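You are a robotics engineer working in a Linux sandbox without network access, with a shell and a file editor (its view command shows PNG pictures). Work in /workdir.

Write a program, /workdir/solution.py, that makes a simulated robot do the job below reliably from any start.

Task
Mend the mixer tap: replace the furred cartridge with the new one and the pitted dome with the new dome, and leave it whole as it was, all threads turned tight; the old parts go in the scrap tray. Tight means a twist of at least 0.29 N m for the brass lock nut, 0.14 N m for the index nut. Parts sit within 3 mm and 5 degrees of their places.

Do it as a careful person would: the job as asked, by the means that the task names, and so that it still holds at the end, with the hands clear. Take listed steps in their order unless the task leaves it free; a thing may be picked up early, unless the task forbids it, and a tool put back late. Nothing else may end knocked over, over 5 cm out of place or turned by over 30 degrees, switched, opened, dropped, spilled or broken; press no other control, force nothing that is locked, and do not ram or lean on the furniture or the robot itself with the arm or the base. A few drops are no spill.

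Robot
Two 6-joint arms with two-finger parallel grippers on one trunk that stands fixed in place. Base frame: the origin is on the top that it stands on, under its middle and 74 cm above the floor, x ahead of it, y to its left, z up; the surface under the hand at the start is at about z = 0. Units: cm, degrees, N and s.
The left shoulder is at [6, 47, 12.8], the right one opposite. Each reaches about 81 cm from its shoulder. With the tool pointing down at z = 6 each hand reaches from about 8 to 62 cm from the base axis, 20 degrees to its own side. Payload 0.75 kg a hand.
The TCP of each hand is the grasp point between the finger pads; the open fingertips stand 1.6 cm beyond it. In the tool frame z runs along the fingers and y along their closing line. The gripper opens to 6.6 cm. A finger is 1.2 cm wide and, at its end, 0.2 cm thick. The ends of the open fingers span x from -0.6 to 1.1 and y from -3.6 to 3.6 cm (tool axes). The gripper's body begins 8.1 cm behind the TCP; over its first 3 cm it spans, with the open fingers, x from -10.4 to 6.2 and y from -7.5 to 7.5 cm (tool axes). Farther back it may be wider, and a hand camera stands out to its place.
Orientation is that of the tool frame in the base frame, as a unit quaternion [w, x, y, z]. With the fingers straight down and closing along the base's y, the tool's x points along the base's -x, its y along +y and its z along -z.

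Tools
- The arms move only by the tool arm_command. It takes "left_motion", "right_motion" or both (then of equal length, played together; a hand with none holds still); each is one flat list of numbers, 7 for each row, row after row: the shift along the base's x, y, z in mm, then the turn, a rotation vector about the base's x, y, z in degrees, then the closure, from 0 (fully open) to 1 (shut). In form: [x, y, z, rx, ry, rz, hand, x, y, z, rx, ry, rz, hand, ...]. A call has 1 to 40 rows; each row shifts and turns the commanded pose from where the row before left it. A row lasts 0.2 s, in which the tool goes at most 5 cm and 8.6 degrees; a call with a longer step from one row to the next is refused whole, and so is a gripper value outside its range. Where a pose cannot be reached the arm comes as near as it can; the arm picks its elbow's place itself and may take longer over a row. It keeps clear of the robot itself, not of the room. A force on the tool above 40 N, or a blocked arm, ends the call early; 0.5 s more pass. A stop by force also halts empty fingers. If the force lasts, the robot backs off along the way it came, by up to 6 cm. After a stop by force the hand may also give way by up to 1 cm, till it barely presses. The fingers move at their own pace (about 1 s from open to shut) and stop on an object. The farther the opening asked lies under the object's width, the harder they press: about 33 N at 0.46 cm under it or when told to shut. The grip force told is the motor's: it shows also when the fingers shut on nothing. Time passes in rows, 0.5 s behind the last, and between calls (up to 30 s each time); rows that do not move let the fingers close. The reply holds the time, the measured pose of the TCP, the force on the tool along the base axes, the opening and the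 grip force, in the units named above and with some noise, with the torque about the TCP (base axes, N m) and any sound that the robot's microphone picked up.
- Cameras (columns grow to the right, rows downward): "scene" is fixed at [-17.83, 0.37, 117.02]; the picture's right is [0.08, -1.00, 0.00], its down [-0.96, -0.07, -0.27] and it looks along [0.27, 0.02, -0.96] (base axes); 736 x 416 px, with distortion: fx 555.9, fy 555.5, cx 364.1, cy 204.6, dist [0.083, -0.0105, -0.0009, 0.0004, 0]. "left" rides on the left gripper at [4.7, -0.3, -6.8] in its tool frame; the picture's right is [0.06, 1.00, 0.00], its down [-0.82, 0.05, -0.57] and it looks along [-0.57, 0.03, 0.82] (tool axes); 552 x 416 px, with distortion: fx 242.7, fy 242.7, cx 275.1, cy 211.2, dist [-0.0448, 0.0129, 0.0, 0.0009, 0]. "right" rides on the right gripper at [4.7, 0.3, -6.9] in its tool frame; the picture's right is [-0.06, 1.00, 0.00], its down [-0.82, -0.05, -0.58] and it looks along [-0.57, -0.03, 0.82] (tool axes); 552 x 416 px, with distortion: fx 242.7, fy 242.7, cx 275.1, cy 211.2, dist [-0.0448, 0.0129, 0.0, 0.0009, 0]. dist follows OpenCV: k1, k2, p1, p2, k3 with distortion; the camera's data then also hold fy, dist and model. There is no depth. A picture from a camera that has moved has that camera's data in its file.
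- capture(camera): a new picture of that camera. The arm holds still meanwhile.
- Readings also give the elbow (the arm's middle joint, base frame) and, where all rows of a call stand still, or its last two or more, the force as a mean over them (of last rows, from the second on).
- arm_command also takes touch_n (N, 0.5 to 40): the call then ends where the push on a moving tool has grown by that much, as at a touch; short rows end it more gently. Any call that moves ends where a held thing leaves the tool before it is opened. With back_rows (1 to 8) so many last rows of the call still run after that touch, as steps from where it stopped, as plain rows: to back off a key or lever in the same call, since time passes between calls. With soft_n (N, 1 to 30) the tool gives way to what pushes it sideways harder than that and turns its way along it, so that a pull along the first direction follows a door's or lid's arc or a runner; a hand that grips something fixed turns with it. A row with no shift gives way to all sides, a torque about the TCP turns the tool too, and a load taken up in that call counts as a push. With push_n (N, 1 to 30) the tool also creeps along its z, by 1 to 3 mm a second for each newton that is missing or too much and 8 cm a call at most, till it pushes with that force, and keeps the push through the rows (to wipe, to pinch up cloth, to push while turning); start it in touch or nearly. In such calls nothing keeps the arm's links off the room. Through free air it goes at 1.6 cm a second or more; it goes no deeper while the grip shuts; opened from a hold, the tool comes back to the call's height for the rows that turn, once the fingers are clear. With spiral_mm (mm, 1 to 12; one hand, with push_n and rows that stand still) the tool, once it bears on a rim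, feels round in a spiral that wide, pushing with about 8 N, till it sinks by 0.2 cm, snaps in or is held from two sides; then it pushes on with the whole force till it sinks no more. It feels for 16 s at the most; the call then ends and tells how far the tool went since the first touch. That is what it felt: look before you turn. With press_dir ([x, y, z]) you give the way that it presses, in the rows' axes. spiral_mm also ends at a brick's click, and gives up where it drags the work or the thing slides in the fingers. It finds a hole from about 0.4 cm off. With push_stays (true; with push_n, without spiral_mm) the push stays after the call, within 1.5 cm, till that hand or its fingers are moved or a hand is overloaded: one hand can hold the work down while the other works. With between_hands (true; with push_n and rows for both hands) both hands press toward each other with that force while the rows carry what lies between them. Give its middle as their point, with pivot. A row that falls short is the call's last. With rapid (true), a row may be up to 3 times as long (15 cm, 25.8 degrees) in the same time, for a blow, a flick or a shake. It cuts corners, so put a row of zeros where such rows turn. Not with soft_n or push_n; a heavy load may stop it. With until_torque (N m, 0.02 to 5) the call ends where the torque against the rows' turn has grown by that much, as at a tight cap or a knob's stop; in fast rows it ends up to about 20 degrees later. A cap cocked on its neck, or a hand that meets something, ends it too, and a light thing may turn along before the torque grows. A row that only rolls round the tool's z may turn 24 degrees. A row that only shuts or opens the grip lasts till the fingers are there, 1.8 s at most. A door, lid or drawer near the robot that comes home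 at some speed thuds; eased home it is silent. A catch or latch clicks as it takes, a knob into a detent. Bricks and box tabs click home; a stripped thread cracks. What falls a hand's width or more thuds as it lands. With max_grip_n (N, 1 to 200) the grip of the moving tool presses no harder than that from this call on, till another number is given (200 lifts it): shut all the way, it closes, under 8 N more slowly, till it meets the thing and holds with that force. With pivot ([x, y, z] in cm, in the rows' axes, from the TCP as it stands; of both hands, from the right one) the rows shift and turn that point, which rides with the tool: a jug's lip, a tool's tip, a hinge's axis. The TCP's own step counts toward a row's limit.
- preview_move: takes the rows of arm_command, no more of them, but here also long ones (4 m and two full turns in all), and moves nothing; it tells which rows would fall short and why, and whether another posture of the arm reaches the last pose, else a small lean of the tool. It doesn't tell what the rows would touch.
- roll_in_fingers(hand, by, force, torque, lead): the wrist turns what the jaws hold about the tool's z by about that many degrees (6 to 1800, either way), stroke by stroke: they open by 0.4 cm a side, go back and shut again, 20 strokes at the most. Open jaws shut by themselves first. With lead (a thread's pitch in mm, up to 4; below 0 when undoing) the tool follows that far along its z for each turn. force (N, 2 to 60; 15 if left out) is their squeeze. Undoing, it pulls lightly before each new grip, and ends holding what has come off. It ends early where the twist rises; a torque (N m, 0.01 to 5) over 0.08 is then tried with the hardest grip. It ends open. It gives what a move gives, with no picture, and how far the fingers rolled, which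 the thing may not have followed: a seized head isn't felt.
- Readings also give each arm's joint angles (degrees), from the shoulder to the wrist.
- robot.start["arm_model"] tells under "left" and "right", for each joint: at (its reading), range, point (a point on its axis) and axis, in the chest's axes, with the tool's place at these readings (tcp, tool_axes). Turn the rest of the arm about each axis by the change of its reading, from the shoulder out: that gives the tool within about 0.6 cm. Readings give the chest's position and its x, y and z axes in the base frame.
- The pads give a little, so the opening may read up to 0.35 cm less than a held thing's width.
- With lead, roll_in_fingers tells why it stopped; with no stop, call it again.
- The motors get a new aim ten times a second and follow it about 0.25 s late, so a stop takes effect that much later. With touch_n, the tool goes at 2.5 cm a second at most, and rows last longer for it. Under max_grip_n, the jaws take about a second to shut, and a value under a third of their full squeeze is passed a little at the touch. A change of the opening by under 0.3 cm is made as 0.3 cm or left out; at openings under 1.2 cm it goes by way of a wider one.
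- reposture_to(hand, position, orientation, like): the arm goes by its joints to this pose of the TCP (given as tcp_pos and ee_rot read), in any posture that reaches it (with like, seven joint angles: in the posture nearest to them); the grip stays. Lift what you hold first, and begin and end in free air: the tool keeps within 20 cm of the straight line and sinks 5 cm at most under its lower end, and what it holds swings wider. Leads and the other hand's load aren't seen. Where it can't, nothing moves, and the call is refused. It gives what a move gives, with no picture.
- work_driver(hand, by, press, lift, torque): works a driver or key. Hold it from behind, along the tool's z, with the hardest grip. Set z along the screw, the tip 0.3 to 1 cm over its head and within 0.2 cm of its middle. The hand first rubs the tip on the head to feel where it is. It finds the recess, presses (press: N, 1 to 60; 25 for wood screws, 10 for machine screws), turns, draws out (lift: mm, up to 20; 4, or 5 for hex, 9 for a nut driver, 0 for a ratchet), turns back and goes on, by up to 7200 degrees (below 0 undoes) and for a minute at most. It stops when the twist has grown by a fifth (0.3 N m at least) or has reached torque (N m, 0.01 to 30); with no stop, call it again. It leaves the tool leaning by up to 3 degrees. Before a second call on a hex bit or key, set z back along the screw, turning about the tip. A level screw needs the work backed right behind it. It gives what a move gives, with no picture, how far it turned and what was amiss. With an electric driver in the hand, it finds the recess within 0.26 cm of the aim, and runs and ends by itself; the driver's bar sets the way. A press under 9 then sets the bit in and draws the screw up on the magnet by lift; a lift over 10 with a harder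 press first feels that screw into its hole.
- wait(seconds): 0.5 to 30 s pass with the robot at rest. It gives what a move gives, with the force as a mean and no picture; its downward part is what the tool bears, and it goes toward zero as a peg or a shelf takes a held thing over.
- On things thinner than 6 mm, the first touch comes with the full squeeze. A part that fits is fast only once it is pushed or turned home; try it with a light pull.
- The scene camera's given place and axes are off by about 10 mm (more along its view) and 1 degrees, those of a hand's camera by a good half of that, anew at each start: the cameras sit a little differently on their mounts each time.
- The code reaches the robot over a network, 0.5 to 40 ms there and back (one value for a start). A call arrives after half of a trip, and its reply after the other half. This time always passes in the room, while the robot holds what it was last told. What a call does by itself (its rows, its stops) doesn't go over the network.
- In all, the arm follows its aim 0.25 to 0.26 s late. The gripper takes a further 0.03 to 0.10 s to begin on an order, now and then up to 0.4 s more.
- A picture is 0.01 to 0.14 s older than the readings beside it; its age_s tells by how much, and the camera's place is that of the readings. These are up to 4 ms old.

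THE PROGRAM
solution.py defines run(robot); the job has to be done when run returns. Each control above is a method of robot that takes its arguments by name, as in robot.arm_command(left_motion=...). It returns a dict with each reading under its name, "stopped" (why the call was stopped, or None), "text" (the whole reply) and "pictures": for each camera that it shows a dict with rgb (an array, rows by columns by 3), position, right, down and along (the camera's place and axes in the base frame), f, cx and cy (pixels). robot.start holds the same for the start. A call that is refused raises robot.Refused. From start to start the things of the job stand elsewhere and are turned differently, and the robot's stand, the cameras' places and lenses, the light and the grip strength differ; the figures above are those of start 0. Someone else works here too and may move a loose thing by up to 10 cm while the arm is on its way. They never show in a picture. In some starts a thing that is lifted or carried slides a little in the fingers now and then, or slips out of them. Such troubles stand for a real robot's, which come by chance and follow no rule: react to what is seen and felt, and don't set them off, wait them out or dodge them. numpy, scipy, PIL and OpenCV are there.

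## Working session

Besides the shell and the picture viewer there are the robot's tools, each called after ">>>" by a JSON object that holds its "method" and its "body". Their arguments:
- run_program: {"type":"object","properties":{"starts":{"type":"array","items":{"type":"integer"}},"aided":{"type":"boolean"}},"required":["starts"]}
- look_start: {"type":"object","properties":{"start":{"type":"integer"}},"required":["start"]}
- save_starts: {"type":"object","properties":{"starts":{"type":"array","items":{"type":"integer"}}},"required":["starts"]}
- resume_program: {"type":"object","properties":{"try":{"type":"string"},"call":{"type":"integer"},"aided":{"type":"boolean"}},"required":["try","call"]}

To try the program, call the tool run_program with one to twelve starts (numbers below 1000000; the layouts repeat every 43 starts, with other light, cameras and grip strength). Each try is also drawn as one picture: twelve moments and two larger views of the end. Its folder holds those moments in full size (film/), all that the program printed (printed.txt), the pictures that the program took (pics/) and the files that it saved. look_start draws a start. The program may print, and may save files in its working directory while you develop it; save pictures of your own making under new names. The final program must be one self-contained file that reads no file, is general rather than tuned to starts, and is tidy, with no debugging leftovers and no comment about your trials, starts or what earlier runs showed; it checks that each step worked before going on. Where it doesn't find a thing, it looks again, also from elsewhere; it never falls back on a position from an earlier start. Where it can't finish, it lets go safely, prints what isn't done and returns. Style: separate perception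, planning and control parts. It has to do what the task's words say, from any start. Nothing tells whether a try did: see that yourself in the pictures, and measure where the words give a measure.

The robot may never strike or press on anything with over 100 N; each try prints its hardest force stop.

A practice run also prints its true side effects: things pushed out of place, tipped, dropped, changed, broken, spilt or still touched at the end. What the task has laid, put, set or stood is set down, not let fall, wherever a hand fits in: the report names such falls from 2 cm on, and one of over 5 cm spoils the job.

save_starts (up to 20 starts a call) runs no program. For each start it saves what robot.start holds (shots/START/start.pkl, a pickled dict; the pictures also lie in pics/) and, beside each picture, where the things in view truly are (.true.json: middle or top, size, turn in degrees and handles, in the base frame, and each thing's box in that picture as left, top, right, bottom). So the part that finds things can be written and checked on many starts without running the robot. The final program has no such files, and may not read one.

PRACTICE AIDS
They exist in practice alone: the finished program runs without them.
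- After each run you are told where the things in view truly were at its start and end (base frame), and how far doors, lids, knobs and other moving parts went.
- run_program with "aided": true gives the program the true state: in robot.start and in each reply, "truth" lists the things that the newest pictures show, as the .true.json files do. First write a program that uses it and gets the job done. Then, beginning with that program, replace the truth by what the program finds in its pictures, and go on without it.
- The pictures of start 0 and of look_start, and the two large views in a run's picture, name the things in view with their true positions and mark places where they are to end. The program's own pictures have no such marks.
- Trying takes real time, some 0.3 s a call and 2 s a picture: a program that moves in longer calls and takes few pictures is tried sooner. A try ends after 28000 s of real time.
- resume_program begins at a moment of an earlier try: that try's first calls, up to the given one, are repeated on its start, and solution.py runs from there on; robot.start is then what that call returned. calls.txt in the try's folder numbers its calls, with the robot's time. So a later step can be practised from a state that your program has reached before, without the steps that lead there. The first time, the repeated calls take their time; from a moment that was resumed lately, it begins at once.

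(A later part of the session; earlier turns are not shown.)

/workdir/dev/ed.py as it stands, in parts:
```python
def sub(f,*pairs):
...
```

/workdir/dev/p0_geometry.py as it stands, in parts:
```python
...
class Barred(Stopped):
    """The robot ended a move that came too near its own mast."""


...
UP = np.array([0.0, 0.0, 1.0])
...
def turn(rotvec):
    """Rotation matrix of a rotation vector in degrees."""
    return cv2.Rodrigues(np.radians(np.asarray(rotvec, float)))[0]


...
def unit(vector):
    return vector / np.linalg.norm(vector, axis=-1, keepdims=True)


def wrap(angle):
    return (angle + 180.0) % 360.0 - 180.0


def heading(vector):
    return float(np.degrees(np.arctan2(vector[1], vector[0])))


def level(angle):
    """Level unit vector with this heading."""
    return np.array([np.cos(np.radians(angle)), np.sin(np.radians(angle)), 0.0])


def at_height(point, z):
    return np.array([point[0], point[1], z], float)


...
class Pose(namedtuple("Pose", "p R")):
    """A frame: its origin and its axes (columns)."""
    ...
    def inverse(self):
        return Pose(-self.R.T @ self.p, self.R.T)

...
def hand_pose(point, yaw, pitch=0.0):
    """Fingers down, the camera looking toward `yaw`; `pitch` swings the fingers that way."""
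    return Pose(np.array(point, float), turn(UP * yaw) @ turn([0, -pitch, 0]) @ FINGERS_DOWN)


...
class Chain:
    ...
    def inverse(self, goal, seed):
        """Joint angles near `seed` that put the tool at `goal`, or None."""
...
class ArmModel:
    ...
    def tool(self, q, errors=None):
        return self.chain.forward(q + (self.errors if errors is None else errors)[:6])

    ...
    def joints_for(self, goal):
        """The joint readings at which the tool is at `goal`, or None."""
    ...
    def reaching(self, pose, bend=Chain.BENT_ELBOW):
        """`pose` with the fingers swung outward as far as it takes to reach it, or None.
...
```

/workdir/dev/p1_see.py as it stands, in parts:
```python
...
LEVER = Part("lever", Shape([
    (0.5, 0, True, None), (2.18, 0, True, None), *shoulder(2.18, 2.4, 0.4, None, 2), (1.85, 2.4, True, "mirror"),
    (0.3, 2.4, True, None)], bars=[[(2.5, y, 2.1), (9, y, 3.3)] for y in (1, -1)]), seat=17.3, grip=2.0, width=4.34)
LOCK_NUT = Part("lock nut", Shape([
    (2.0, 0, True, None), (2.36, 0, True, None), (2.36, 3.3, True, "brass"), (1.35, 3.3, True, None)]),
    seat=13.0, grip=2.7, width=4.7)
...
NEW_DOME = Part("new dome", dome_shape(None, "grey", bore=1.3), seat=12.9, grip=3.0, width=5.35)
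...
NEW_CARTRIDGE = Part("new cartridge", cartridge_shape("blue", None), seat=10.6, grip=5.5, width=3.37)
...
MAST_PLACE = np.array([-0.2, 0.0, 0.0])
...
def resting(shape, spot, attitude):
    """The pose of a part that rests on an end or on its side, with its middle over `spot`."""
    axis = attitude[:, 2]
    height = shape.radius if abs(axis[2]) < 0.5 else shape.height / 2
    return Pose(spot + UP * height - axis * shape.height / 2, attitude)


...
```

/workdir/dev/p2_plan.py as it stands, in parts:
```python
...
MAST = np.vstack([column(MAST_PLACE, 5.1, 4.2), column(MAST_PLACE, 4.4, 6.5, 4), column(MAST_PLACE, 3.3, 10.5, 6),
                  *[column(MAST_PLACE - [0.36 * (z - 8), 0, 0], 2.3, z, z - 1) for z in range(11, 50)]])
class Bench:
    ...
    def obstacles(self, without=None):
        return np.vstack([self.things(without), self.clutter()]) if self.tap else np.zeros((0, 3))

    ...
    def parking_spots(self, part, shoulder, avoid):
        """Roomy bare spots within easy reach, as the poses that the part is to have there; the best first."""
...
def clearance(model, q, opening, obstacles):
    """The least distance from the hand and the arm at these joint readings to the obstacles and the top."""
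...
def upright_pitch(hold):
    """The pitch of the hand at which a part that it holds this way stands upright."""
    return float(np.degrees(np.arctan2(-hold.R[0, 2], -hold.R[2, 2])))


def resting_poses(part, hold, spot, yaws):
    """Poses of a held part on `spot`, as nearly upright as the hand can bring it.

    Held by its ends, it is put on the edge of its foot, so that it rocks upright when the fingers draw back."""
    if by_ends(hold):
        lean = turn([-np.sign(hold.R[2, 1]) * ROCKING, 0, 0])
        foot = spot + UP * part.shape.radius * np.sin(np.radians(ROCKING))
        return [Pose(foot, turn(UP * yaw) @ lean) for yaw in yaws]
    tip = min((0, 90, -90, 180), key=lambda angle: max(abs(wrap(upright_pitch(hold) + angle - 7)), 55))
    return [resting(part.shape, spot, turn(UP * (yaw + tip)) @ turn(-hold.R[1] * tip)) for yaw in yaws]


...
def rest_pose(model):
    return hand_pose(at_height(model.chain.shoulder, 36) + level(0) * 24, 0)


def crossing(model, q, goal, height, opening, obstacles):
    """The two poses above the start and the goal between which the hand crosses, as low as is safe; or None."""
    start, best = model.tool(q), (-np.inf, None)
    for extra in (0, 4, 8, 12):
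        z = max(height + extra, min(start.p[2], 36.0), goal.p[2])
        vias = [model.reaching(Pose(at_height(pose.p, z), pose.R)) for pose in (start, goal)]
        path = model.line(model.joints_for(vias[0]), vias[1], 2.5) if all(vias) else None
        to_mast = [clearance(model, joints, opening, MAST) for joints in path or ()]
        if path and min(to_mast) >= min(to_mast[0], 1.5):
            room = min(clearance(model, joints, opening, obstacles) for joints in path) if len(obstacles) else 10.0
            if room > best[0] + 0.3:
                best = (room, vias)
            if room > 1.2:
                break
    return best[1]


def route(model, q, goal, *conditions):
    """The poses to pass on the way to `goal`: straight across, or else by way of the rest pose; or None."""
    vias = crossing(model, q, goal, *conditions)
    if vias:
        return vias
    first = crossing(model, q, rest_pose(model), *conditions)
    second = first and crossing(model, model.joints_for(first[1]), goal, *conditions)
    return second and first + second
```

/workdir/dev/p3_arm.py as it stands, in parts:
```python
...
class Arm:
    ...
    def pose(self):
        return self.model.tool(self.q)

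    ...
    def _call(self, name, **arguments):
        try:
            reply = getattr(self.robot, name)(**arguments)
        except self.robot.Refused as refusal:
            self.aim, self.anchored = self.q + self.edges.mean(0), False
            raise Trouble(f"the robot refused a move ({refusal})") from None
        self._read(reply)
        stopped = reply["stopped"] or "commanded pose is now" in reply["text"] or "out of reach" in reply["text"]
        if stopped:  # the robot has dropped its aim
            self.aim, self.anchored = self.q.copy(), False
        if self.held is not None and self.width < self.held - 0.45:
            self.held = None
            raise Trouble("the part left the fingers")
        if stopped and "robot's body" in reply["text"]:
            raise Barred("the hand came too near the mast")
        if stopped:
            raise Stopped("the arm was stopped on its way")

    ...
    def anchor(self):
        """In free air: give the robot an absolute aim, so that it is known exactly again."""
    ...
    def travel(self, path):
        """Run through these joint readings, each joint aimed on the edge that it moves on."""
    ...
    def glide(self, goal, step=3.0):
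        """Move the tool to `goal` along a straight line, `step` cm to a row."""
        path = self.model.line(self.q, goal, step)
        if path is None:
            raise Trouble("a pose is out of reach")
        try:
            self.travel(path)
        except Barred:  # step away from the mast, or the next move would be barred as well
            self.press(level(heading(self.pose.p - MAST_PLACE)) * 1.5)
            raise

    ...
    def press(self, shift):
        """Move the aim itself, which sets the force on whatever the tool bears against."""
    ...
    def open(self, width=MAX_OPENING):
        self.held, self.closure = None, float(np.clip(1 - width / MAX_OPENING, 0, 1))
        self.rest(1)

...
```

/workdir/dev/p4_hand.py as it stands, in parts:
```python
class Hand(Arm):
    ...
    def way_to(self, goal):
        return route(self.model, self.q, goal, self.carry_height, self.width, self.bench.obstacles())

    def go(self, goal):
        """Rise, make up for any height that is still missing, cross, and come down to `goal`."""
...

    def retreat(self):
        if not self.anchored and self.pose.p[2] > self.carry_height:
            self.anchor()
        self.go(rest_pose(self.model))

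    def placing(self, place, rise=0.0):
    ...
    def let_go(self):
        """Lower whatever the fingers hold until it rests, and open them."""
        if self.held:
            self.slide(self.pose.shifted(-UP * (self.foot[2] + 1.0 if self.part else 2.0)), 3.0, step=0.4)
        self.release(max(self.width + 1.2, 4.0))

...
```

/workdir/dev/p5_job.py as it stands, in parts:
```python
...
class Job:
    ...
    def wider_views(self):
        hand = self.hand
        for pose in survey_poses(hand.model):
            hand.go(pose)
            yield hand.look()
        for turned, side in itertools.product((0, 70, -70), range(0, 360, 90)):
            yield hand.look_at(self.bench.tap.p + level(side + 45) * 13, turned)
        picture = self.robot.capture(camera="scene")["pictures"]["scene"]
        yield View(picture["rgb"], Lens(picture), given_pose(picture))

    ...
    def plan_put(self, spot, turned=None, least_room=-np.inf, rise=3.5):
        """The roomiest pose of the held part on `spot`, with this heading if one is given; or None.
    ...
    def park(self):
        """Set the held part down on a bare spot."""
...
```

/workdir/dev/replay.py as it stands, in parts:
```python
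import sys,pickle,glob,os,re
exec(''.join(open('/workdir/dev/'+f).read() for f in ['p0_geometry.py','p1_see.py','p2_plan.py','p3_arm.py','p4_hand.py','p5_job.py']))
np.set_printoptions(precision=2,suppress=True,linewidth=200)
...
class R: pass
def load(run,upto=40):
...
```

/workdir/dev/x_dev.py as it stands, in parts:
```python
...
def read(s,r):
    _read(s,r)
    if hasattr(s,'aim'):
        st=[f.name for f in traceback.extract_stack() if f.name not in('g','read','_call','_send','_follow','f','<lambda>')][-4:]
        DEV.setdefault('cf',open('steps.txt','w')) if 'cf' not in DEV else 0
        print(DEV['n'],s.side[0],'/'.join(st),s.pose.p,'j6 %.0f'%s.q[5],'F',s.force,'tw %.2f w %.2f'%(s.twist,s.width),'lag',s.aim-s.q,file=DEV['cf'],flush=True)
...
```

```bash
cd /workdir/dev && cat > e57.py <<'EOF'
from ed import sub
sub('p2_plan.py',
('''    tip = min((0, 90, -90, 180), key=lambda angle: max(abs(wrap(upright_pitch(hold) + angle - 7)), 55))
    return [resting(part.shape, spot, turn(UP * (yaw + tip)) @ turn(-hold.R[1] * tip)) for yaw in yaws]
''','''    axis, tips = (level(0), (0, 180)) if part is LEVER else (-hold.R[1], (0, 90, -90, 180))
    tip = min(tips, key=lambda angle: max(abs(wrap(upright_pitch(hold) + angle - 7)), 55))
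    return [resting(part.shape, spot, turn(UP * yaw) @ turn(axis * tip)) for yaw in yaws]
'''),
('''def crossing(model, q, goal, height, opening, obstacles):
''','''def keeps_off_robot(model, path, opening):
    """Whether the hand stays clear of the mast and of its own shoulder, or at least comes no nearer to them."""
    to_mast = [clearance(model, joints, opening, MAST) for joints in path]
    to_shoulder = [np.linalg.norm((model.tool(joints).p - model.chain.shoulder)[:2]) for joints in path]
    return min(to_mast) >= min(to_mast[0], 1.5) and min(to_shoulder) >= min(to_shoulder[0], 10.0)


def crossing(model, q, goal, height, opening, obstacles):
'''),
('''        to_mast = [clearance(model, joints, opening, MAST) for joints in path or ()]
        if path and min(to_mast) >= min(to_mast[0], 1.5):
''','''        if path and keeps_off_robot(model, path, opening):
'''),
('''    return second and first + second
''','''    return second and first + second


def swing_to_rest(model, q, opening, obstacles):
    """Joint readings that lead to the rest pose with all joints turning evenly; or None."""
    path = list(np.linspace(q, model.joints_for(rest_pose(model)), 30)[1:])
    return path if min(clearance(model, joints, opening, obstacles) for joints in path) > 0.5 else None
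'''))
sub('p3_arm.py',
('''        except Barred:  # step away from the mast, or the next move would be barred as well
            self.press(level(heading(self.pose.p - MAST_PLACE)) * 1.5)
''','''        except Barred:  # step away, or the next move would be barred as well
            away = min((at_height(self.pose.p - body, 0) for body in (MAST_PLACE, self.chain.shoulder)),
                       key=np.linalg.norm)
            self.press(unit(away) * 1.5)
'''),
('the hand came too near the mast',"the hand came too near the robot's body"))
sub('p0_geometry.py',('came too near its own mast.','came too near its own body.'))
sub('p4_hand.py',
('''    def retreat(self):
        if not self.anchored and self.pose.p[2] > self.carry_height:
            self.anchor()
        self.go(rest_pose(self.model))
''','''    def rise(self):
        above = Pose(at_height(self.pose.p, max(self.pose.p[2], self.carry_height)), self.pose.R)
        self.go(self.model.reaching(above) or above)

    def retreat(self):
        """Go to the rest pose; where no straight way leads there, swing round to it."""
        if not self.anchored and self.pose.p[2] > self.carry_height:
            self.anchor()
        if not self.way_to(rest_pose(self.model)):
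            with suppress(Trouble):
                self.rise()
            path = swing_to_rest(self.model, self.q, self.width, self.bench.obstacles())
            if path:
                self.travel(path)
        self.go(rest_pose(self.model))
'''))
sub('p5_job.py',
('''        hand = self.hand
        if hand.part:
            self.park()
        else:
            hand.let_go()
        above = Pose(at_height(hand.pose.p, max(hand.pose.p[2], hand.carry_height)), hand.pose.R)
        hand.go(hand.model.reaching(above) or above)
''','''        if self.hand.part:
            self.park()
        else:
            self.hand.let_go()
        self.hand.rise()
'''))
EOF
python3 e57.py && cat > t22.py <<'EOF'
exec(open('/workdir/dev/replay.py').read())
for run in ['084_start416','084_start419','084_start421']:
    job,view=load(run)
    M=pickle.load(open('/workdir/runs/'+run+'/meta.pkl','rb'))
    vs=[m for m in M['meta'] if m['kind']=='view' and m['q'] is not None]
    q=vs[-1]['q']; h=job.right; m=h.model
    t=m.tool(q); q=m.joints_for(m.reaching(Pose(at_height(t.p,24),t.R))); h.q=q; h.width=6.4
    path=swing_to_rest(m,q,6.4,job.bench.obstacles())
    print(run,bool(h.way_to(rest_pose(m))),path and np.array([m.tool(j).p for j in path[::4]]).round(0).tolist())
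job,view=load('084_start417'); h=job.right; m=h.model; b=job.bench
b.loose={}; b.mounted=[NEW_CARTRIDGE,LOCK_NUT,NEW_DOME]
place=resting(LEVER.shape,np.array([30.,-26.8,0]),turn(UP*129)@turn([180,0,0]))
for askew,turned,pitch in [(0,180,35),(0,0,35),(35,0,0),(-35,180,-20),(0,0,-35)]:
    g=hand_pose([30.49,-27.33,2.15],129+askew+turned,pitch); h.part=LEVER; h.hold=g.inverse()@place
    print([(lambda p:p and round(heading(p.R[:,0])-heading(s.R[:,0])))(job.plan_put(s.p,heading(s.R[:,0]),0.3)) for s in b.parking_spots(LEVER,m.chain.shoulder,[])])
EOF
python3 t22.py
```

```text
084_start416 False [[7.0, -30.0, 24.0], [11.0, -30.0, 25.0], [15.0, -30.0, 27.0], [20.0, -32.0, 28.0], [23.0, -34.0, 30.0], [27.0, -38.0, 32.0], [29.0, -42.0, 34.0], [30.0, -47.0, 36.0]]
084_start419 False [[-3.0, -32.0, 24.0], [2.0, -29.0, 26.0], [8.0, -27.0, 28.0], [14.0, -28.0, 29.0], [20.0, -31.0, 31.0], [25.0, -35.0, 33.0], [28.0, -40.0, 34.0], [30.0, -47.0, 36.0]]
084_start421 False [[-7.0, -18.0, 24.0], [1.0, -17.0, 26.0], [10.0, -18.0, 27.0], [17.0, -21.0, 29.0], [24.0, -26.0, 31.0], [28.0, -32.0, 32.0], [30.0, -40.0, 34.0], [30.0, -47.0, 36.0]]
[0, 0, 0, 0]
[0, 0, 0, 0]
[0, 0, 0, 0]
[0, None, 0, 0]
[0, 0, 0, 0]
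```

```bash
cd /workdir/dev && ./mk.sh p0_geometry.py p1_see.py p2_plan.py p3_arm.py p4_hand.py p5_job.py && awk 'length>120' ../solution.py; python3 -m pyflakes ../solution.py 2>&1 | head; wc -l ../solution.py; cp ../solution.py ../solution_v5.py; rm -rf ../dev_bak85; mkdir ../dev_bak85; cp p*_*.py ../dev_bak85/
```

```text
python3.13: No module named pyflakes
2526 ../solution.py
```

>>> {"method": "run_program", "body": {"starts": [474,486,496,459,460,461,462,463,464,465,466,467]}}

```text
start 474: the program ran to its end; ended at 1442 s after 1210 calls; force stops 0; side effects: none; picture: runs/085_start474/film.png
truly, at the start (base frame, cm): new cartridge middle [30.6, 12.4, 5.0], turned 169.0 degrees; new dome middle [37.1, -9.6, 2.2], turned -168.0 degrees; tap lever middle [22.3, 3.0, 19.0], turned -150.0 degrees; index nut middle [24.0, 0.0, 20.5], turned -150.0 degrees; pitted dome middle [24.0, 0.0, 15.1], turned -150.0 degrees; mixer scrap top [25.5, -28.1, 0.4], turned -77.0 degrees; tap leaflet middle [40.4, 41.1, 13.3], turned -85.0 degrees; scrap tray middle [25.5, -28.1, 1.3], turned -77.0 degrees; large float middle [5.0, -24.0, 1.3], turned -79.0 degrees
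truly, at the end (base frame, cm): new cartridge middle [24.0, 0.0, 15.6], turned -116.0 degrees; new dome middle [24.0, -0.1, 15.1], turned -163.0 degrees; brass lock nut middle [24.0, 0.0, 14.7], turned -174.0 degrees; tap lever middle [22.2, 2.9, 19.0], turned -149.0 degrees; index nut middle [24.0, 0.0, 20.5], turned -60.0 degrees; furred cartridge middle [27.9, -24.5, 5.4], turned -165.0 degrees; pitted dome middle [23.8, -30.8, 2.6], turned -164.0 degrees; mixer scrap top [25.5, -28.1, 0.4], turned -77.0 degrees; tap leaflet middle [40.4, 41.1, 13.3], turned -85.0 degrees; scrap tray middle [25.5, -28.1, 1.3], turned -77.0 degrees; easing oil cap middle [66.0, -58.0, 15.2], turned -103.0 degrees
The lock nut is tightened to about 0.48 N m.
The index nut is tightened to about 0.23 N m.
The tap is mended.

start 486: the program ran to its end; ended at 1595 s after 1335 calls; force stops 0; side effects: none; picture: runs/085_start486/film.png
truly, at the start (base frame, cm): new cartridge middle [32.0, 10.9, 5.0], turned 52.0 degrees; new dome middle [18.8, -0.1, 2.2], turned -117.0 degrees; tap lever middle [32.3, -2.0, 19.0], turned -150.0 degrees; index nut middle [34.0, -5.0, 20.5], turned -150.0 degrees; pitted dome middle [34.0, -5.0, 15.1], turned -150.0 degrees; mixer scrap top [40.9, -22.5, 0.4], turned -82.0 degrees; scrap tray middle [40.9, -22.5, 1.3], turned -82.0 degrees; tap leaflet middle [52.3, 33.4, 13.3], turned -110.0 degrees; large float middle [15.0, -29.0, 1.3], turned -79.0 degrees
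truly, at the end (base frame, cm): new cartridge middle [34.0, -5.0, 15.6], turned 66.0 degrees; new dome middle [34.0, -5.1, 15.1], turned 137.0 degrees; brass lock nut middle [34.0, -5.0, 14.7], turned 177.0 degrees; tap lever middle [32.3, -2.0, 19.0], turned -150.0 degrees; index nut middle [34.0, -5.0, 20.5], turned -67.0 degrees; furred cartridge middle [37.1, -19.9, 5.4], turned 164.0 degrees; pitted dome middle [43.2, -24.3, 2.6], turned -151.0 degrees; mixer scrap top [40.9, -22.5, 0.4], turned -82.0 degrees; tap leaflet middle [52.3, 33.4, 13.3], turned -110.0 degrees; large float middle [15.0, -29.0, 1.3], turned -79.0 degrees
A pose is out of reach; trying again.
The lock nut is tightened to about 0.54 N m.
The index nut is tightened to about 0.30 N m.
The tap is mended.

start 496: the program ran to its end; ended at 1424 s after 1264 calls; force stops 0; side effects: none; picture: runs/085_start496/film.png
truly, at the start (base frame, cm): new cartridge middle [29.8, -6.6, 5.0], turned -49.0 degrees; new dome middle [13.4, 13.9, 2.2], turned 172.0 degrees; tap lever middle [17.3, 3.0, 19.0], turned -150.0 degrees; index nut middle [19.0, 0.0, 20.5], turned -150.0 degrees; pitted dome middle [19.0, 0.0, 15.1], turned -150.0 degrees; mixer scrap top [26.6, -19.9, 0.4], turned -115.0 degrees; tap leaflet middle [43.9, 36.0, 13.3], turned -109.0 degrees; scrap tray middle [26.6, -19.9, 1.3], turned -115.0 degrees; large float middle [0.0, -24.0, 1.3], turned -79.0 degrees
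truly, at the end (base frame, cm): new cartridge middle [19.0, 0.0, 15.6], turned -64.0 degrees; new dome middle [19.0, -0.1, 15.1], turned -173.0 degrees; brass lock nut middle [19.0, 0.0, 14.7], turned 122.0 degrees; tap lever middle [17.3, 2.9, 19.0], turned -149.0 degrees; index nut middle [19.0, 0.0, 20.5], turned -65.0 degrees; furred cartridge middle [25.4, -15.4, 5.4], turned -166.0 degrees; pitted dome middle [27.6, -22.5, 2.6], turned -106.0 degrees; mixer scrap top [26.6, -19.9, 0.4], turned -115.0 degrees; tap leaflet middle [43.9, 36.0, 13.3], turned -109.0 degrees; easing oil cap middle [61.0, -58.0, 15.2], turned -103.0 degrees; tap grease lid middle [59.0, -45.0, 4.2], turned -86.0 degrees; easing oil can middle [61.0, -58.0, 8.0], turned -103.0 degrees
The lock nut is tightened to about 0.57 N m.
The index nut is tightened to about 0.23 N m.
The tap is mended.

start 459: the program ran to its end; ended at 1195 s after 1103 calls; force stops 0; side effects: none; picture: runs/085_start459/film.png
truly, at the start (base frame, cm): new cartridge middle [9.2, 4.0, 5.0], turned -66.0 degrees; new dome middle [28.1, -11.6, 2.2], turned 166.0 degrees; tap lever middle [17.3, 3.0, 19.0], turned -150.0 degrees; index nut middle [19.0, 0.0, 20.5], turned -150.0 degrees; pitted dome middle [19.0, 0.0, 15.1], turned -150.0 degrees; mixer scrap top [14.0, -26.3, 0.4], turned -114.0 degrees; tap leaflet middle [51.3, 29.3, 13.3], turned -101.0 degrees; scrap tray middle [14.0, -26.3, 1.3], turned -114.0 degrees
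truly, at the end (base frame, cm): new dome middle [19.1, 0.0, 15.1], turned -119.0 degrees; tap lever middle [17.3, 3.0, 19.0], turned -151.0 degrees; index nut middle [19.0, 0.0, 20.5], turned -67.0 degrees; furred cartridge middle [12.5, -22.2, 5.4], turned -151.0 degrees; pitted dome middle [15.3, -29.1, 2.6], turned -120.0 degrees; mixer scrap top [14.0, -26.3, 0.4], turned -114.0 degrees; tap leaflet middle [51.3, 29.3, 13.3], turned -101.0 degrees; easing oil cap middle [61.0, -58.0, 15.2], turned -103.0 degrees; tap grease lid middle [59.0, -45.0, 4.2], turned -86.0 degrees; scrap tray middle [14.0, -26.3, 1.3], turned -114.0 degrees; easing oil can middle [61.0, -58.0, 8.0], turned -103.0 degrees; tap grease tub middle [59.0, -45.0, 2.4], turned -86.0 degrees
The lock nut is tightened to about 0.59 N m.
The index nut is tightened to about 0.34 N m.
The tap is mended.

start 460: the program ran to its end; ended at 1238 s after 1127 calls; force stops 0; side effects: none; picture: runs/085_start460/film.png
truly, at the start (base frame, cm): new cartridge middle [19.9, -14.3, 5.0], turned 93.0 degrees; new dome middle [5.6, -13.8, 2.2], turned 48.0 degrees; tap lever middle [22.3, -2.0, 19.0], turned -150.0 degrees; index nut middle [24.0, -5.0, 20.5], turned -150.0 degrees; pitted dome middle [24.0, -5.0, 15.1], turned -150.0 degrees; mixer scrap top [37.9, -22.0, 0.4], turned 127.0 degrees; tap leaflet middle [39.1, 26.1, 13.3], turned -89.0 degrees; scrap tray middle [37.9, -22.0, 1.3], turned 127.0 degrees; large float middle [5.0, -29.0, 1.3], turned -79.0 degrees
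truly, at the end (base frame, cm): new dome middle [24.0, -5.1, 15.1], turned 47.0 degrees; tap lever middle [22.3, -2.0, 19.0], turned -150.0 degrees; index nut middle [24.0, -5.0, 20.5], turned -73.0 degrees; furred cartridge middle [33.3, -21.5, 5.4], turned -180.0 degrees; pitted dome middle [40.7, -22.7, 2.6], turned -132.0 degrees; mixer scrap top [37.9, -22.0, 0.4], turned 127.0 degrees; tap leaflet middle [39.1, 26.1, 13.3], turned -89.0 degrees; easing oil cap middle [66.0, -63.0, 15.2], turned -103.0 degrees; scrap tray middle [37.9, -22.0, 1.3], turned 127.0 degrees
The lock nut is tightened to about 0.52 N m.
The index nut is not where it was; trying again.
The index nut is tightened to about 0.30 N m.
The tap is mended.

start 461: the program ran to its end; ended at 1208 s after 1087 calls; force stops 0; side effects: none; picture: runs/085_start461/film.png
truly, at the start (base frame, cm): new cartridge middle [9.6, -2.8, 5.0], turned -43.0 degrees; new dome middle [19.6, -4.3, 2.2], turned 163.0 degrees; tap lever middle [27.3, -2.0, 19.0], turned -150.0 degrees; index nut middle [29.0, -5.0, 20.5], turned -150.0 degrees; pitted dome middle [29.0, -5.0, 15.1], turned -150.0 degrees; mixer scrap top [38.2, -35.4, 0.4], turned -96.0 degrees; scrap tray middle [38.2, -35.4, 1.3], turned -96.0 degrees; large float middle [10.0, -29.0, 1.3], turned -79.0 degrees; tap leaflet middle [55.2, 26.4, 13.3], turned -77.0 degrees
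truly, at the end (base frame, cm): new dome middle [28.9, -5.0, 15.1], turned -152.0 degrees; tap lever middle [27.3, -2.0, 19.0], turned -150.0 degrees; index nut middle [29.0, -5.0, 20.5], turned -73.0 degrees; furred cartridge middle [35.5, -31.8, 5.4], turned -180.0 degrees; pitted dome middle [40.1, -37.6, 2.6], turned -180.0 degrees; mixer scrap top [38.2, -35.4, 0.4], turned -96.0 degrees; scrap tray middle [38.2, -35.4, 1.3], turned -96.0 degrees; tap leaflet middle [55.2, 26.4, 13.3], turned -77.0 degrees; large float middle [10.0, -29.0, 1.3], turned -79.0 degrees
The lock nut is tightened to about 0.48 N m.
The index nut is tightened to about 0.22 N m.
The tap is mended.

start 462: the program ran to its end; ended at 1246 s after 1143 calls; force stops 0; side effects: none; picture: runs/085_start462/film.png
truly, at the start (base frame, cm): new cartridge middle [12.9, -15.0, 5.0], turned 57.0 degrees; new dome middle [39.5, -14.5, 2.2], turned -138.0 degrees; tap lever middle [27.3, -2.0, 19.0], turned -150.0 degrees; index nut middle [29.0, -5.0, 20.5], turned -150.0 degrees; pitted dome middle [29.0, -5.0, 15.1], turned -150.0 degrees; mixer scrap top [32.1, -29.8, 0.4], turned -36.0 degrees; scrap tray middle [32.1, -29.8, 1.3], turned -36.0 degrees; tap leaflet middle [50.1, 35.8, 13.3], turned -85.0 degrees; large float middle [10.0, -29.0, 1.3], turned -79.0 degrees
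truly, at the end (base frame, cm): new dome middle [29.0, -5.1, 15.1], turned -18.0 degrees; tap lever middle [27.2, -2.1, 19.0], turned -149.0 degrees; index nut middle [29.0, -5.0, 20.5], turned -71.0 degrees; furred cartridge middle [31.1, -25.6, 5.4], turned -168.0 degrees; pitted dome middle [32.6, -32.9, 2.6], turned 148.0 degrees; mixer scrap top [32.1, -29.8, 0.4], turned -36.0 degrees; tap leaflet middle [50.1, 35.8, 13.3], turned -85.0 degrees; scrap tray middle [32.1, -29.8, 1.3], turned -36.0 degrees; large float middle [10.0, -29.0, 1.3], turned -79.0 degrees
The lock nut is tightened to about 0.68 N m.
The index nut is tightened to about 0.22 N m.
The tap is mended.

start 463: the program ran to its end; ended at 1374 s after 1171 calls; force stops 0; side effects: none; picture: runs/085_start463/film.png
truly, at the start (base frame, cm): new cartridge middle [20.1, -14.3, 5.0], turned -107.0 degrees; new dome middle [14.8, -2.4, 2.2], turned 89.0 degrees; tap lever middle [22.3, 3.0, 19.0], turned -150.0 degrees; index nut middle [24.0, 0.0, 20.5], turned -150.0 degrees; pitted dome middle [24.0, 0.0, 15.1], turned -150.0 degrees; mixer scrap top [22.2, -29.2, 0.4], turned -56.0 degrees; tap leaflet middle [49.1, 38.3, 13.3], turned -83.0 degrees; scrap tray middle [22.2, -29.2, 1.3], turned -56.0 degrees; large float middle [5.0, -24.0, 1.3], turned -79.0 degrees
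truly, at the end (base frame, cm): new dome middle [24.0, 0.0, 15.1], turned 149.0 degrees; tap lever middle [22.3, 3.0, 19.0], turned -151.0 degrees; index nut middle [24.0, 0.0, 20.5], turned -58.0 degrees; furred cartridge middle [23.0, -24.8, 5.4], turned -163.0 degrees; pitted dome middle [21.4, -32.3, 2.6], turned -150.0 degrees; mixer scrap top [22.2, -29.2, 0.4], turned -56.0 degrees; tap leaflet middle [49.1, 38.3, 13.3], turned -83.0 degrees; scrap tray middle [22.2, -29.2, 1.3], turned -56.0 degrees; easing oil cap middle [66.0, -58.0, 15.2], turned -103.0 degrees
The part left the fingers; trying again.
The lock nut is tightened to about 0.62 N m.
The index nut is tightened to about 0.23 N m.
The tap is mended.

start 464: the program ran to its end; ended at 1342 s after 1168 calls; force stops 0; side effects: none; picture: runs/085_start464/film.png
truly, at the start (base frame, cm): new cartridge middle [15.1, -21.8, 5.0], turned 60.0 degrees; new dome middle [13.3, -6.6, 2.2], turned -19.0 degrees; tap lever middle [22.3, 3.0, 19.0], turned -150.0 degrees; index nut middle [24.0, 0.0, 20.5], turned -150.0 degrees; pitted dome middle [24.0, 0.0, 15.1], turned -150.0 degrees; mixer scrap top [35.2, -21.5, 0.4], turned 68.0 degrees; tap leaflet middle [38.8, 43.9, 13.3], turned -71.0 degrees; scrap tray middle [35.2, -21.5, 1.3], turned 68.0 degrees; large float middle [5.0, -24.0, 1.3], turned -79.0 degrees
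truly, at the end (base frame, cm): new dome middle [24.0, 0.0, 15.1], turned 65.0 degrees; tap lever middle [22.3, 2.9, 19.0], turned -149.0 degrees; index nut middle [24.0, 0.0, 20.5], turned -119.0 degrees; furred cartridge middle [33.6, -17.4, 5.4], turned -148.0 degrees; pitted dome middle [36.4, -24.2, 2.6], turned 173.0 degrees; mixer scrap top [35.2, -21.5, 0.4], turned 68.0 degrees; tap leaflet middle [38.8, 43.9, 13.3], turned -71.0 degrees; easing oil cap middle [66.0, -58.0, 15.2], turned -103.0 degrees; scrap tray middle [35.2, -21.5, 1.3], turned 68.0 degrees
The lock nut is tightened to about 0.50 N m.
The index nut is tightened to about 0.24 N m.
The tap is mended.

start 465: the program ran to its end; ended at 1511 s after 1229 calls; force stops 0; side effects: none; picture: runs/085_start465/film.png
truly, at the start (base frame, cm): new cartridge middle [43.5, -6.0, 5.0], turned -169.0 degrees; new dome middle [30.3, -14.8, 2.2], turned 140.0 degrees; tap lever middle [22.3, 3.0, 19.0], turned -150.0 degrees; index nut middle [24.0, 0.0, 20.5], turned -150.0 degrees; pitted dome middle [24.0, 0.0, 15.1], turned -150.0 degrees; mixer scrap top [24.8, -31.8, 0.4], turned -78.0 degrees; tap leaflet middle [42.6, 42.7, 13.3], turned -79.0 degrees; scrap tray middle [24.8, -31.8, 1.3], turned -78.0 degrees; large float middle [5.0, -24.0, 1.3], turned -79.0 degrees
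truly, at the end (base frame, cm): new cartridge middle [24.0, 0.0, 15.6], turned -139.0 degrees; new dome middle [24.0, -0.1, 15.1], turned 144.0 degrees; tap lever middle [22.3, 3.0, 19.0], turned -150.0 degrees; index nut middle [24.0, 0.0, 20.5], turned 167.0 degrees; furred cartridge middle [27.2, -27.9, 5.4], turned -163.0 degrees; pitted dome middle [23.3, -34.2, 2.6], turned -165.0 degrees; mixer scrap top [24.8, -31.8, 0.4], turned -78.0 degrees; tap leaflet middle [42.6, 42.7, 13.3], turned -79.0 degrees; scrap tray middle [24.8, -31.8, 1.3], turned -78.0 degrees; easing oil cap middle [66.0, -58.0, 15.2], turned -103.0 degrees
The part left the fingers; trying again.
The lock nut is tightened to about 0.63 N m.
The part left the fingers; trying again.
The index nut is tightened to about 0.26 N m.
The tap is mended.

start 466: the program ran to its end; ended at 1196 s after 1082 calls; force stops 0; side effects: none; picture: runs/085_start466/film.png
truly, at the start (base frame, cm): new cartridge middle [24.1, -12.5, 5.0], turned -162.0 degrees; new dome middle [41.9, -0.7, 2.2], turned -167.0 degrees; tap lever middle [17.3, 3.0, 19.0], turned -150.0 degrees; index nut middle [19.0, 0.0, 20.5], turned -150.0 degrees; pitted dome middle [19.0, 0.0, 15.1], turned -150.0 degrees; mixer scrap top [13.2, -26.3, 0.4], turned -76.0 degrees; tap leaflet middle [40.1, 38.6, 13.3], turned -103.0 degrees; scrap tray middle [13.2, -26.3, 1.3], turned -76.0 degrees; tap grease lid middle [59.0, -45.0, 4.2], turned -86.0 degrees
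truly, at the end (base frame, cm): new dome middle [19.0, 0.0, 15.1], turned -137.0 degrees; tap lever middle [17.3, 3.0, 19.0], turned -150.0 degrees; index nut middle [19.0, 0.0, 20.5], turned -61.0 degrees; furred cartridge middle [15.6, -22.7, 5.4], turned -166.0 degrees; pitted dome middle [11.9, -29.2, 2.6], turned -166.0 degrees; mixer scrap top [13.2, -26.3, 0.4], turned -76.0 degrees; tap leaflet middle [40.1, 38.6, 13.3], turned -103.0 degrees; easing oil cap middle [61.0, -58.0, 15.2], turned -103.0 degrees; tap grease lid middle [59.0, -45.0, 4.2], turned -86.0 degrees; easing oil can middle [61.0, -58.0, 8.0], turned -103.0 degrees; scrap tray middle [13.2, -26.3, 1.3], turned -76.0 degrees; tap grease tub middle [59.0, -45.0, 2.4], turned -86.0 degrees
The lock nut is tightened to about 0.52 N m.
The index nut is tightened to about 0.26 N m.
The tap is mended.

start 467: the program ran to its end; ended at 1366 s after 1218 calls; force stops 0; side effects: none; picture: runs/085_start467/film.png
truly, at the start (base frame, cm): new cartridge middle [44.2, -7.3, 5.0], turned 99.0 degrees; new dome middle [18.5, -5.9, 2.2], turned 170.0 degrees; tap lever middle [27.3, -2.0, 19.0], turned -150.0 degrees; index nut middle [29.0, -5.0, 20.5], turned -150.0 degrees; pitted dome middle [29.0, -5.0, 15.1], turned -150.0 degrees; mixer scrap top [24.6, -38.3, 0.4], turned -90.0 degrees; scrap tray middle [24.6, -38.3, 1.3], turned -90.0 degrees; large float middle [10.0, -29.0, 1.3], turned -79.0 degrees; tap leaflet middle [60.8, 26.0, 13.3], turned -99.0 degrees
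truly, at the end (base frame, cm): new dome middle [28.9, -5.1, 15.1], turned 49.0 degrees; tap lever middle [27.2, -2.1, 19.0], turned -149.0 degrees; index nut middle [29.0, -5.0, 20.5], turned -87.0 degrees; furred cartridge middle [27.7, -35.2, 5.4], turned -167.0 degrees; pitted dome middle [22.5, -40.6, 2.6], turned -91.0 degrees; mixer scrap top [24.7, -38.3, 0.4], turned -90.0 degrees; scrap tray middle [24.7, -38.3, 1.3], turned -90.0 degrees; large float middle [10.0, -29.0, 1.3], turned -79.0 degrees; tap leaflet middle [60.8, 26.0, 13.3], turned -99.0 degrees
The part left the fingers; trying again.
The lock nut is tightened to about 0.64 N m.
The index nut is tightened to about 0.24 N m.
The tap is mended.
```

View /workdir/runs/085_start465/film.png

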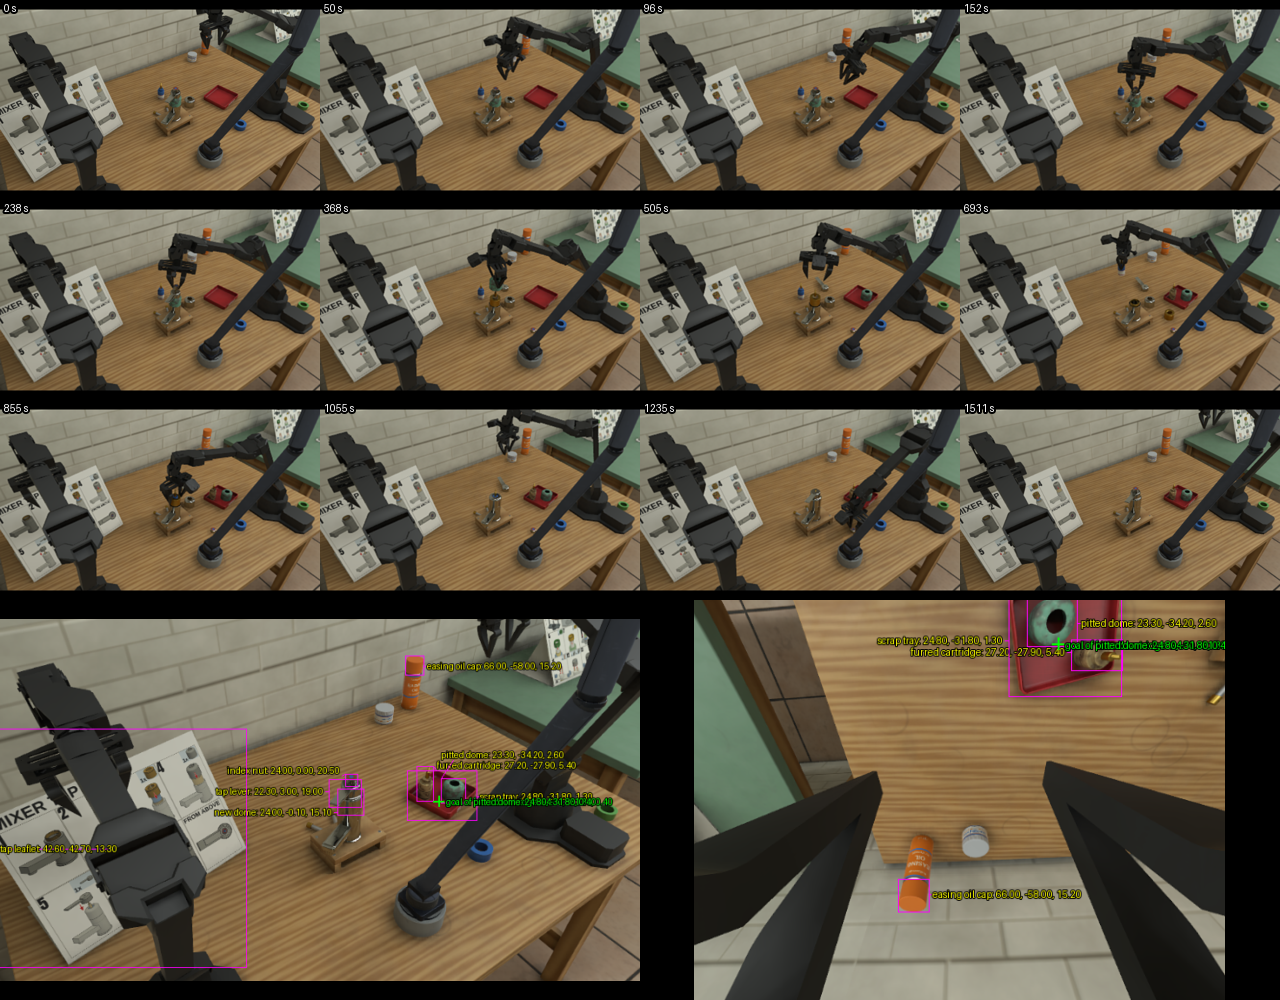

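```bash
cd /workdir/runs; head -n 5 085_start486/calls.txt | cut -c1-200; cat > /workdir/dev/t23.py <<'EOF'
import pickle,glob,re,os
for run in sorted(glob.glob('/workdir/runs/0[6-8]*_start*')):
    try:
        pr=open(run+'/printed.txt').read()
        if 'mended' not in pr or not os.path.exists(run+'/meta.pkl'): continue
        M=pickle.load(open(run+'/meta.pkl','rb'))
    except Exception as e: continue
    vs=[m for m in M['meta'] if m['kind']=='view' and m['truth']]
    if not vs: continue
    last={}
    for v in vs:
        for t in v['truth']: last[t['name']]=t
    print(run[-13:],[(n[:5],last[n]['yaw'],last[n]['foot_top_z']) for n in ('index nut','brass lock nut','tap lever')],re.findall(r'about (\S+)',pr))
print(last['index nut'])
EOF
python3 /workdir/dev/t23.py | tail -n 70
```

```text
1 0.8 s reposture_to
2 1.5 s arm_command
3 4.2 s arm_command
4 5.2 s arm_command
5 5.2 s captureTraceback (most recent call last):
  File "/workdir/dev/t23.py", line 13, in <module>
    print(run[-13:],[(n[:5],last[n]['yaw'],last[n]['foot_top_z']) for n in ('index nut','brass lock nut','tap lever')],re.findall(r'about (\S+)',pr))
                            ~~~~^^^
KeyError: 'brass lock nut'
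```

```bash
cd /workdir/runs; sed -i "s/for n in ('index nut','brass lock nut','tap lever')\]/for n in ('index nut','brass lock nut','tap lever') if n in last]/" /workdir/dev/t23.py; python3 /workdir/dev/t23.py | tail -n 70 | cut -c1-220
```

```text
/063_start271 [('index', -150.0, [19.7, 21.3]), ('tap l', -150.0, [17.3, 20.7])] []
/063_start314 [('index', -150.0, [19.7, 21.3]), ('tap l', -150.0, [17.3, 20.7])] []
/063_start357 [('index', -150.0, [19.7, 21.3]), ('tap l', -150.0, [17.3, 20.7])] []
/063_start400 [('index', -150.0, [19.7, 21.3]), ('tap l', -150.0, [17.3, 20.7])] []
/064_start267 [('index', -150.0, [19.7, 21.3]), ('tap l', -150.0, [17.3, 20.7])] []
/064_start271 [('index', -150.0, [19.7, 21.3]), ('tap l', -150.0, [17.3, 20.7])] []
/064_start310 [('index', -150.0, [19.7, 21.3]), ('tap l', -150.0, [17.3, 20.7])] []
/064_start314 [('index', -150.0, [19.7, 21.3]), ('tap l', -150.0, [17.3, 20.7])] []
/064_start357 [('index', -150.0, [19.7, 21.3]), ('tap l', -150.0, [17.3, 20.7])] []
/064_start400 [('index', -150.0, [19.7, 21.3]), ('tap l', -150.0, [17.3, 20.7])] []
/065_start325 [('index', -32.0, [19.7, 21.3]), ('brass', -175.0, [13.0, 16.3]), ('tap l', -149.0, [17.3, 20.7])] ['0.53', '0.25']
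/065_start360 [('index', -61.0, [19.7, 21.3]), ('brass', 170.0, [13.0, 16.3]), ('tap l', -150.0, [17.3, 20.7])] ['0.54', '0.27']
/065_start363 [('index', -66.0, [19.7, 21.3]), ('brass', 1.0, [13.0, 16.3]), ('tap l', -151.0, [17.3, 20.7])] ['0.57', '0.26']
/065_start368 [('index', -78.0, [19.7, 21.3]), ('brass', 128.0, [13.0, 16.3]), ('tap l', -150.0, [17.3, 20.7])] ['0.55', '0.23']
/065_start402 [('index', -104.0, [19.7, 21.3]), ('brass', 41.0, [13.0, 16.3]), ('tap l', -151.0, [17.3, 20.7])] ['0.57', '0.38']
/065_start403 [('index', 128.0, [19.7, 21.3]), ('brass', 172.0, [13.0, 16.3]), ('tap l', -151.0, [17.3, 20.7])] ['0.53', '0.28']
/065_start406 [('index', -64.0, [19.7, 21.3]), ('brass', 167.0, [13.0, 16.3]), ('tap l', -149.0, [17.3, 20.7])] ['0.51', '0.25']
/065_start411 [('index', -66.0, [19.7, 21.3]), ('brass', -70.0, [13.0, 16.3]), ('tap l', -150.0, [17.3, 20.7])] ['0.52', '0.32']
/078_start422 [('index', -65.0, [19.7, 21.3]), ('brass', -176.0, [13.0, 16.3]), ('tap l', -150.0, [17.3, 20.7])] ['0.58', '0.23']
/078_start428 [('index', -97.0, [19.7, 21.3]), ('brass', 103.0, [13.0, 16.3]), ('tap l', -151.0, [17.3, 20.7])] ['0.53', '0.29']
/078_start438 [('index', -63.0, [19.7, 21.3]), ('brass', -171.0, [13.0, 16.3]), ('tap l', -149.0, [17.3, 20.7])] ['0.57', '0.24']
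/078_start439 [('index', -81.0, [19.7, 21.3]), ('brass', 180.0, [13.0, 16.3]), ('tap l', -152.0, [17.3, 20.7])] ['0.49', '0.26']
/078_start442 [('index', -88.0, [19.7, 21.3]), ('brass', -175.0, [13.0, 16.3]), ('tap l', -151.0, [17.3, 20.7])] ['0.54', '0.24']
/081_start416 [('index', -60.0, [19.7, 21.3]), ('brass', 168.0, [13.0, 16.3]), ('tap l', -152.0, [17.3, 20.7])] ['0.57', '0.23']
/081_start423 [('index', -62.0, [19.7, 21.3]), ('brass', -175.0, [13.0, 16.3]), ('tap l', -151.0, [17.3, 20.7])] ['0.57', '0.26']
/081_start430 [('index', -66.0, [19.7, 21.3]), ('brass', -178.0, [13.0, 16.3]), ('tap l', -148.0, [17.3, 20.7])] ['0.70', '0.28']
/081_start432 [('index', -78.0, [19.7, 21.3]), ('brass', 171.0, [13.0, 16.3]), ('tap l', -150.0, [17.3, 20.7])] ['0.58', '0.36']
/081_start433 [('index', -57.0, [19.7, 21.3]), ('brass', 171.0, [13.0, 16.3]), ('tap l', -151.0, [17.3, 20.7])] ['0.54', '0.24']
/081_start434 [('index', -91.0, [19.7, 21.3]), ('brass', 169.0, [13.0, 16.3]), ('tap l', -149.0, [17.3, 20.7])] ['0.60', '0.22']
/081_start438 [('index', -82.0, [19.7, 21.3]), ('brass', 167.0, [13.0, 16.3]), ('tap l', -149.0, [17.3, 20.7])] ['0.65', '0.33']
/081_start439 [('index', -72.0, [19.7, 21.3]), ('brass', -174.0, [13.0, 16.3]), ('tap l', -147.0, [17.3, 20.7])] ['0.64', '0.26']
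/081_start445 [('index', -88.0, [19.7, 21.3]), ('brass', -177.0, [13.0, 16.3]), ('tap l', -148.0, [17.3, 20.7])] ['0.63', '0.23']
/081_start447 [('index', 47.0, [19.7, 21.3]), ('brass', 168.0, [13.0, 16.3]), ('tap l', -150.0, [17.3, 20.7])] ['0.47', '0.26']
/081_start448 [('index', -83.0, [19.7, 21.3]), ('brass', -169.0, [13.0, 16.3]), ('tap l', -151.0, [17.3, 20.7])] ['0.57', '0.25']
/082_start400 [('index', 1.0, [19.7, 21.3]), ('brass', -143.0, [13.0, 16.3]), ('tap l', -152.0, [17.3, 20.7])] ['0.49', '0.24']
/082_start401 [('index', -67.0, [19.7, 21.3]), ('brass', -63.0, [13.0, 16.3]), ('tap l', -151.0, [17.3, 20.7])] ['0.53', '0.24']
/082_start404 [('index', -59.0, [19.7, 21.3]), ('brass', -175.0, [13.0, 16.3]), ('tap l', -152.0, [17.3, 20.7])] ['0.48', '0.24']
/082_start405 [('index', -94.0, [19.7, 21.3]), ('brass', 91.0, [13.0, 16.3]), ('tap l', -150.0, [17.3, 20.7])] ['0.49', '0.23']
/082_start412 [('index', -74.0, [19.7, 21.3]), ('brass', -57.0, [13.0, 16.3]), ('tap l', -151.0, [17.3, 20.7])] ['0.62', '0.34']
/083_start400 [('index', -58.0, [19.7, 21.3]), ('brass', -160.0, [13.0, 16.3]), ('tap l', -152.0, [17.3, 20.7])] ['0.60', '0.24']
/083_start401 [('index', -67.0, [19.7, 21.3]), ('brass', -124.0, [13.0, 16.3]), ('tap l', -150.0, [17.3, 20.7])] ['0.56', '0.25']
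/083_start403 [('index', -17.0, [19.7, 21.3]), ('brass', 108.0, [13.0, 16.3]), ('tap l', -149.0, [17.3, 20.7])] ['0.53', '0.24']
/083_start404 [('index', -68.0, [19.7, 21.3]), ('brass', -174.0, [13.0, 16.3]), ('tap l', -152.0, [17.3, 20.7])] ['0.61', '0.35']
/083_start407 [('index', -86.0, [19.7, 21.3]), ('brass', 169.0, [13.0, 16.3]), ('tap l', -150.0, [17.3, 20.7])] ['0.61', '0.25']
/083_start408 [('index', -85.0, [19.7, 21.3]), ('brass', -144.0, [13.0, 16.3]), ('tap l', -149.0, [17.3, 20.7])] ['0.54', '0.25']
/083_start412 [('index', -74.0, [19.7, 21.3]), ('brass', -81.0, [13.0, 16.3]), ('tap l', -151.0, [17.3, 20.7])] ['0.59', '0.34']
/084_start410 [('index', -156.0, [19.7, 21.3]), ('brass', 61.0, [13.0, 16.3]), ('tap l', -149.0, [17.3, 20.7])] ['0.49', '0.28']
/084_start414 [('index', -64.0, [19.7, 21.3]), ('brass', -35.0, [13.0, 16.3]), ('tap l', -150.0, [17.3, 20.7])] ['0.57', '0.23']
/084_start415 [('index', -167.0, [19.7, 21.3]), ('brass', -118.0, [13.0, 16.3]), ('tap l', -151.0, [17.3, 20.7])] ['0.61', '0.26']
{'name': 'index nut', 'centre': [24.0, 0.0, 20.5], 'size': [2.4, 2.4, 1.6], 'yaw': -167.0, 'tilt': 0, 'foot_top_z': [19.7, 21.3]}
```

```bash
cd /workdir/dev && ./mk.sh p0_geometry.py p1_see.py p2_plan.py p3_arm.py p4_hand.py p5_job.py x_dev.py
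```

```text
(no output)
```

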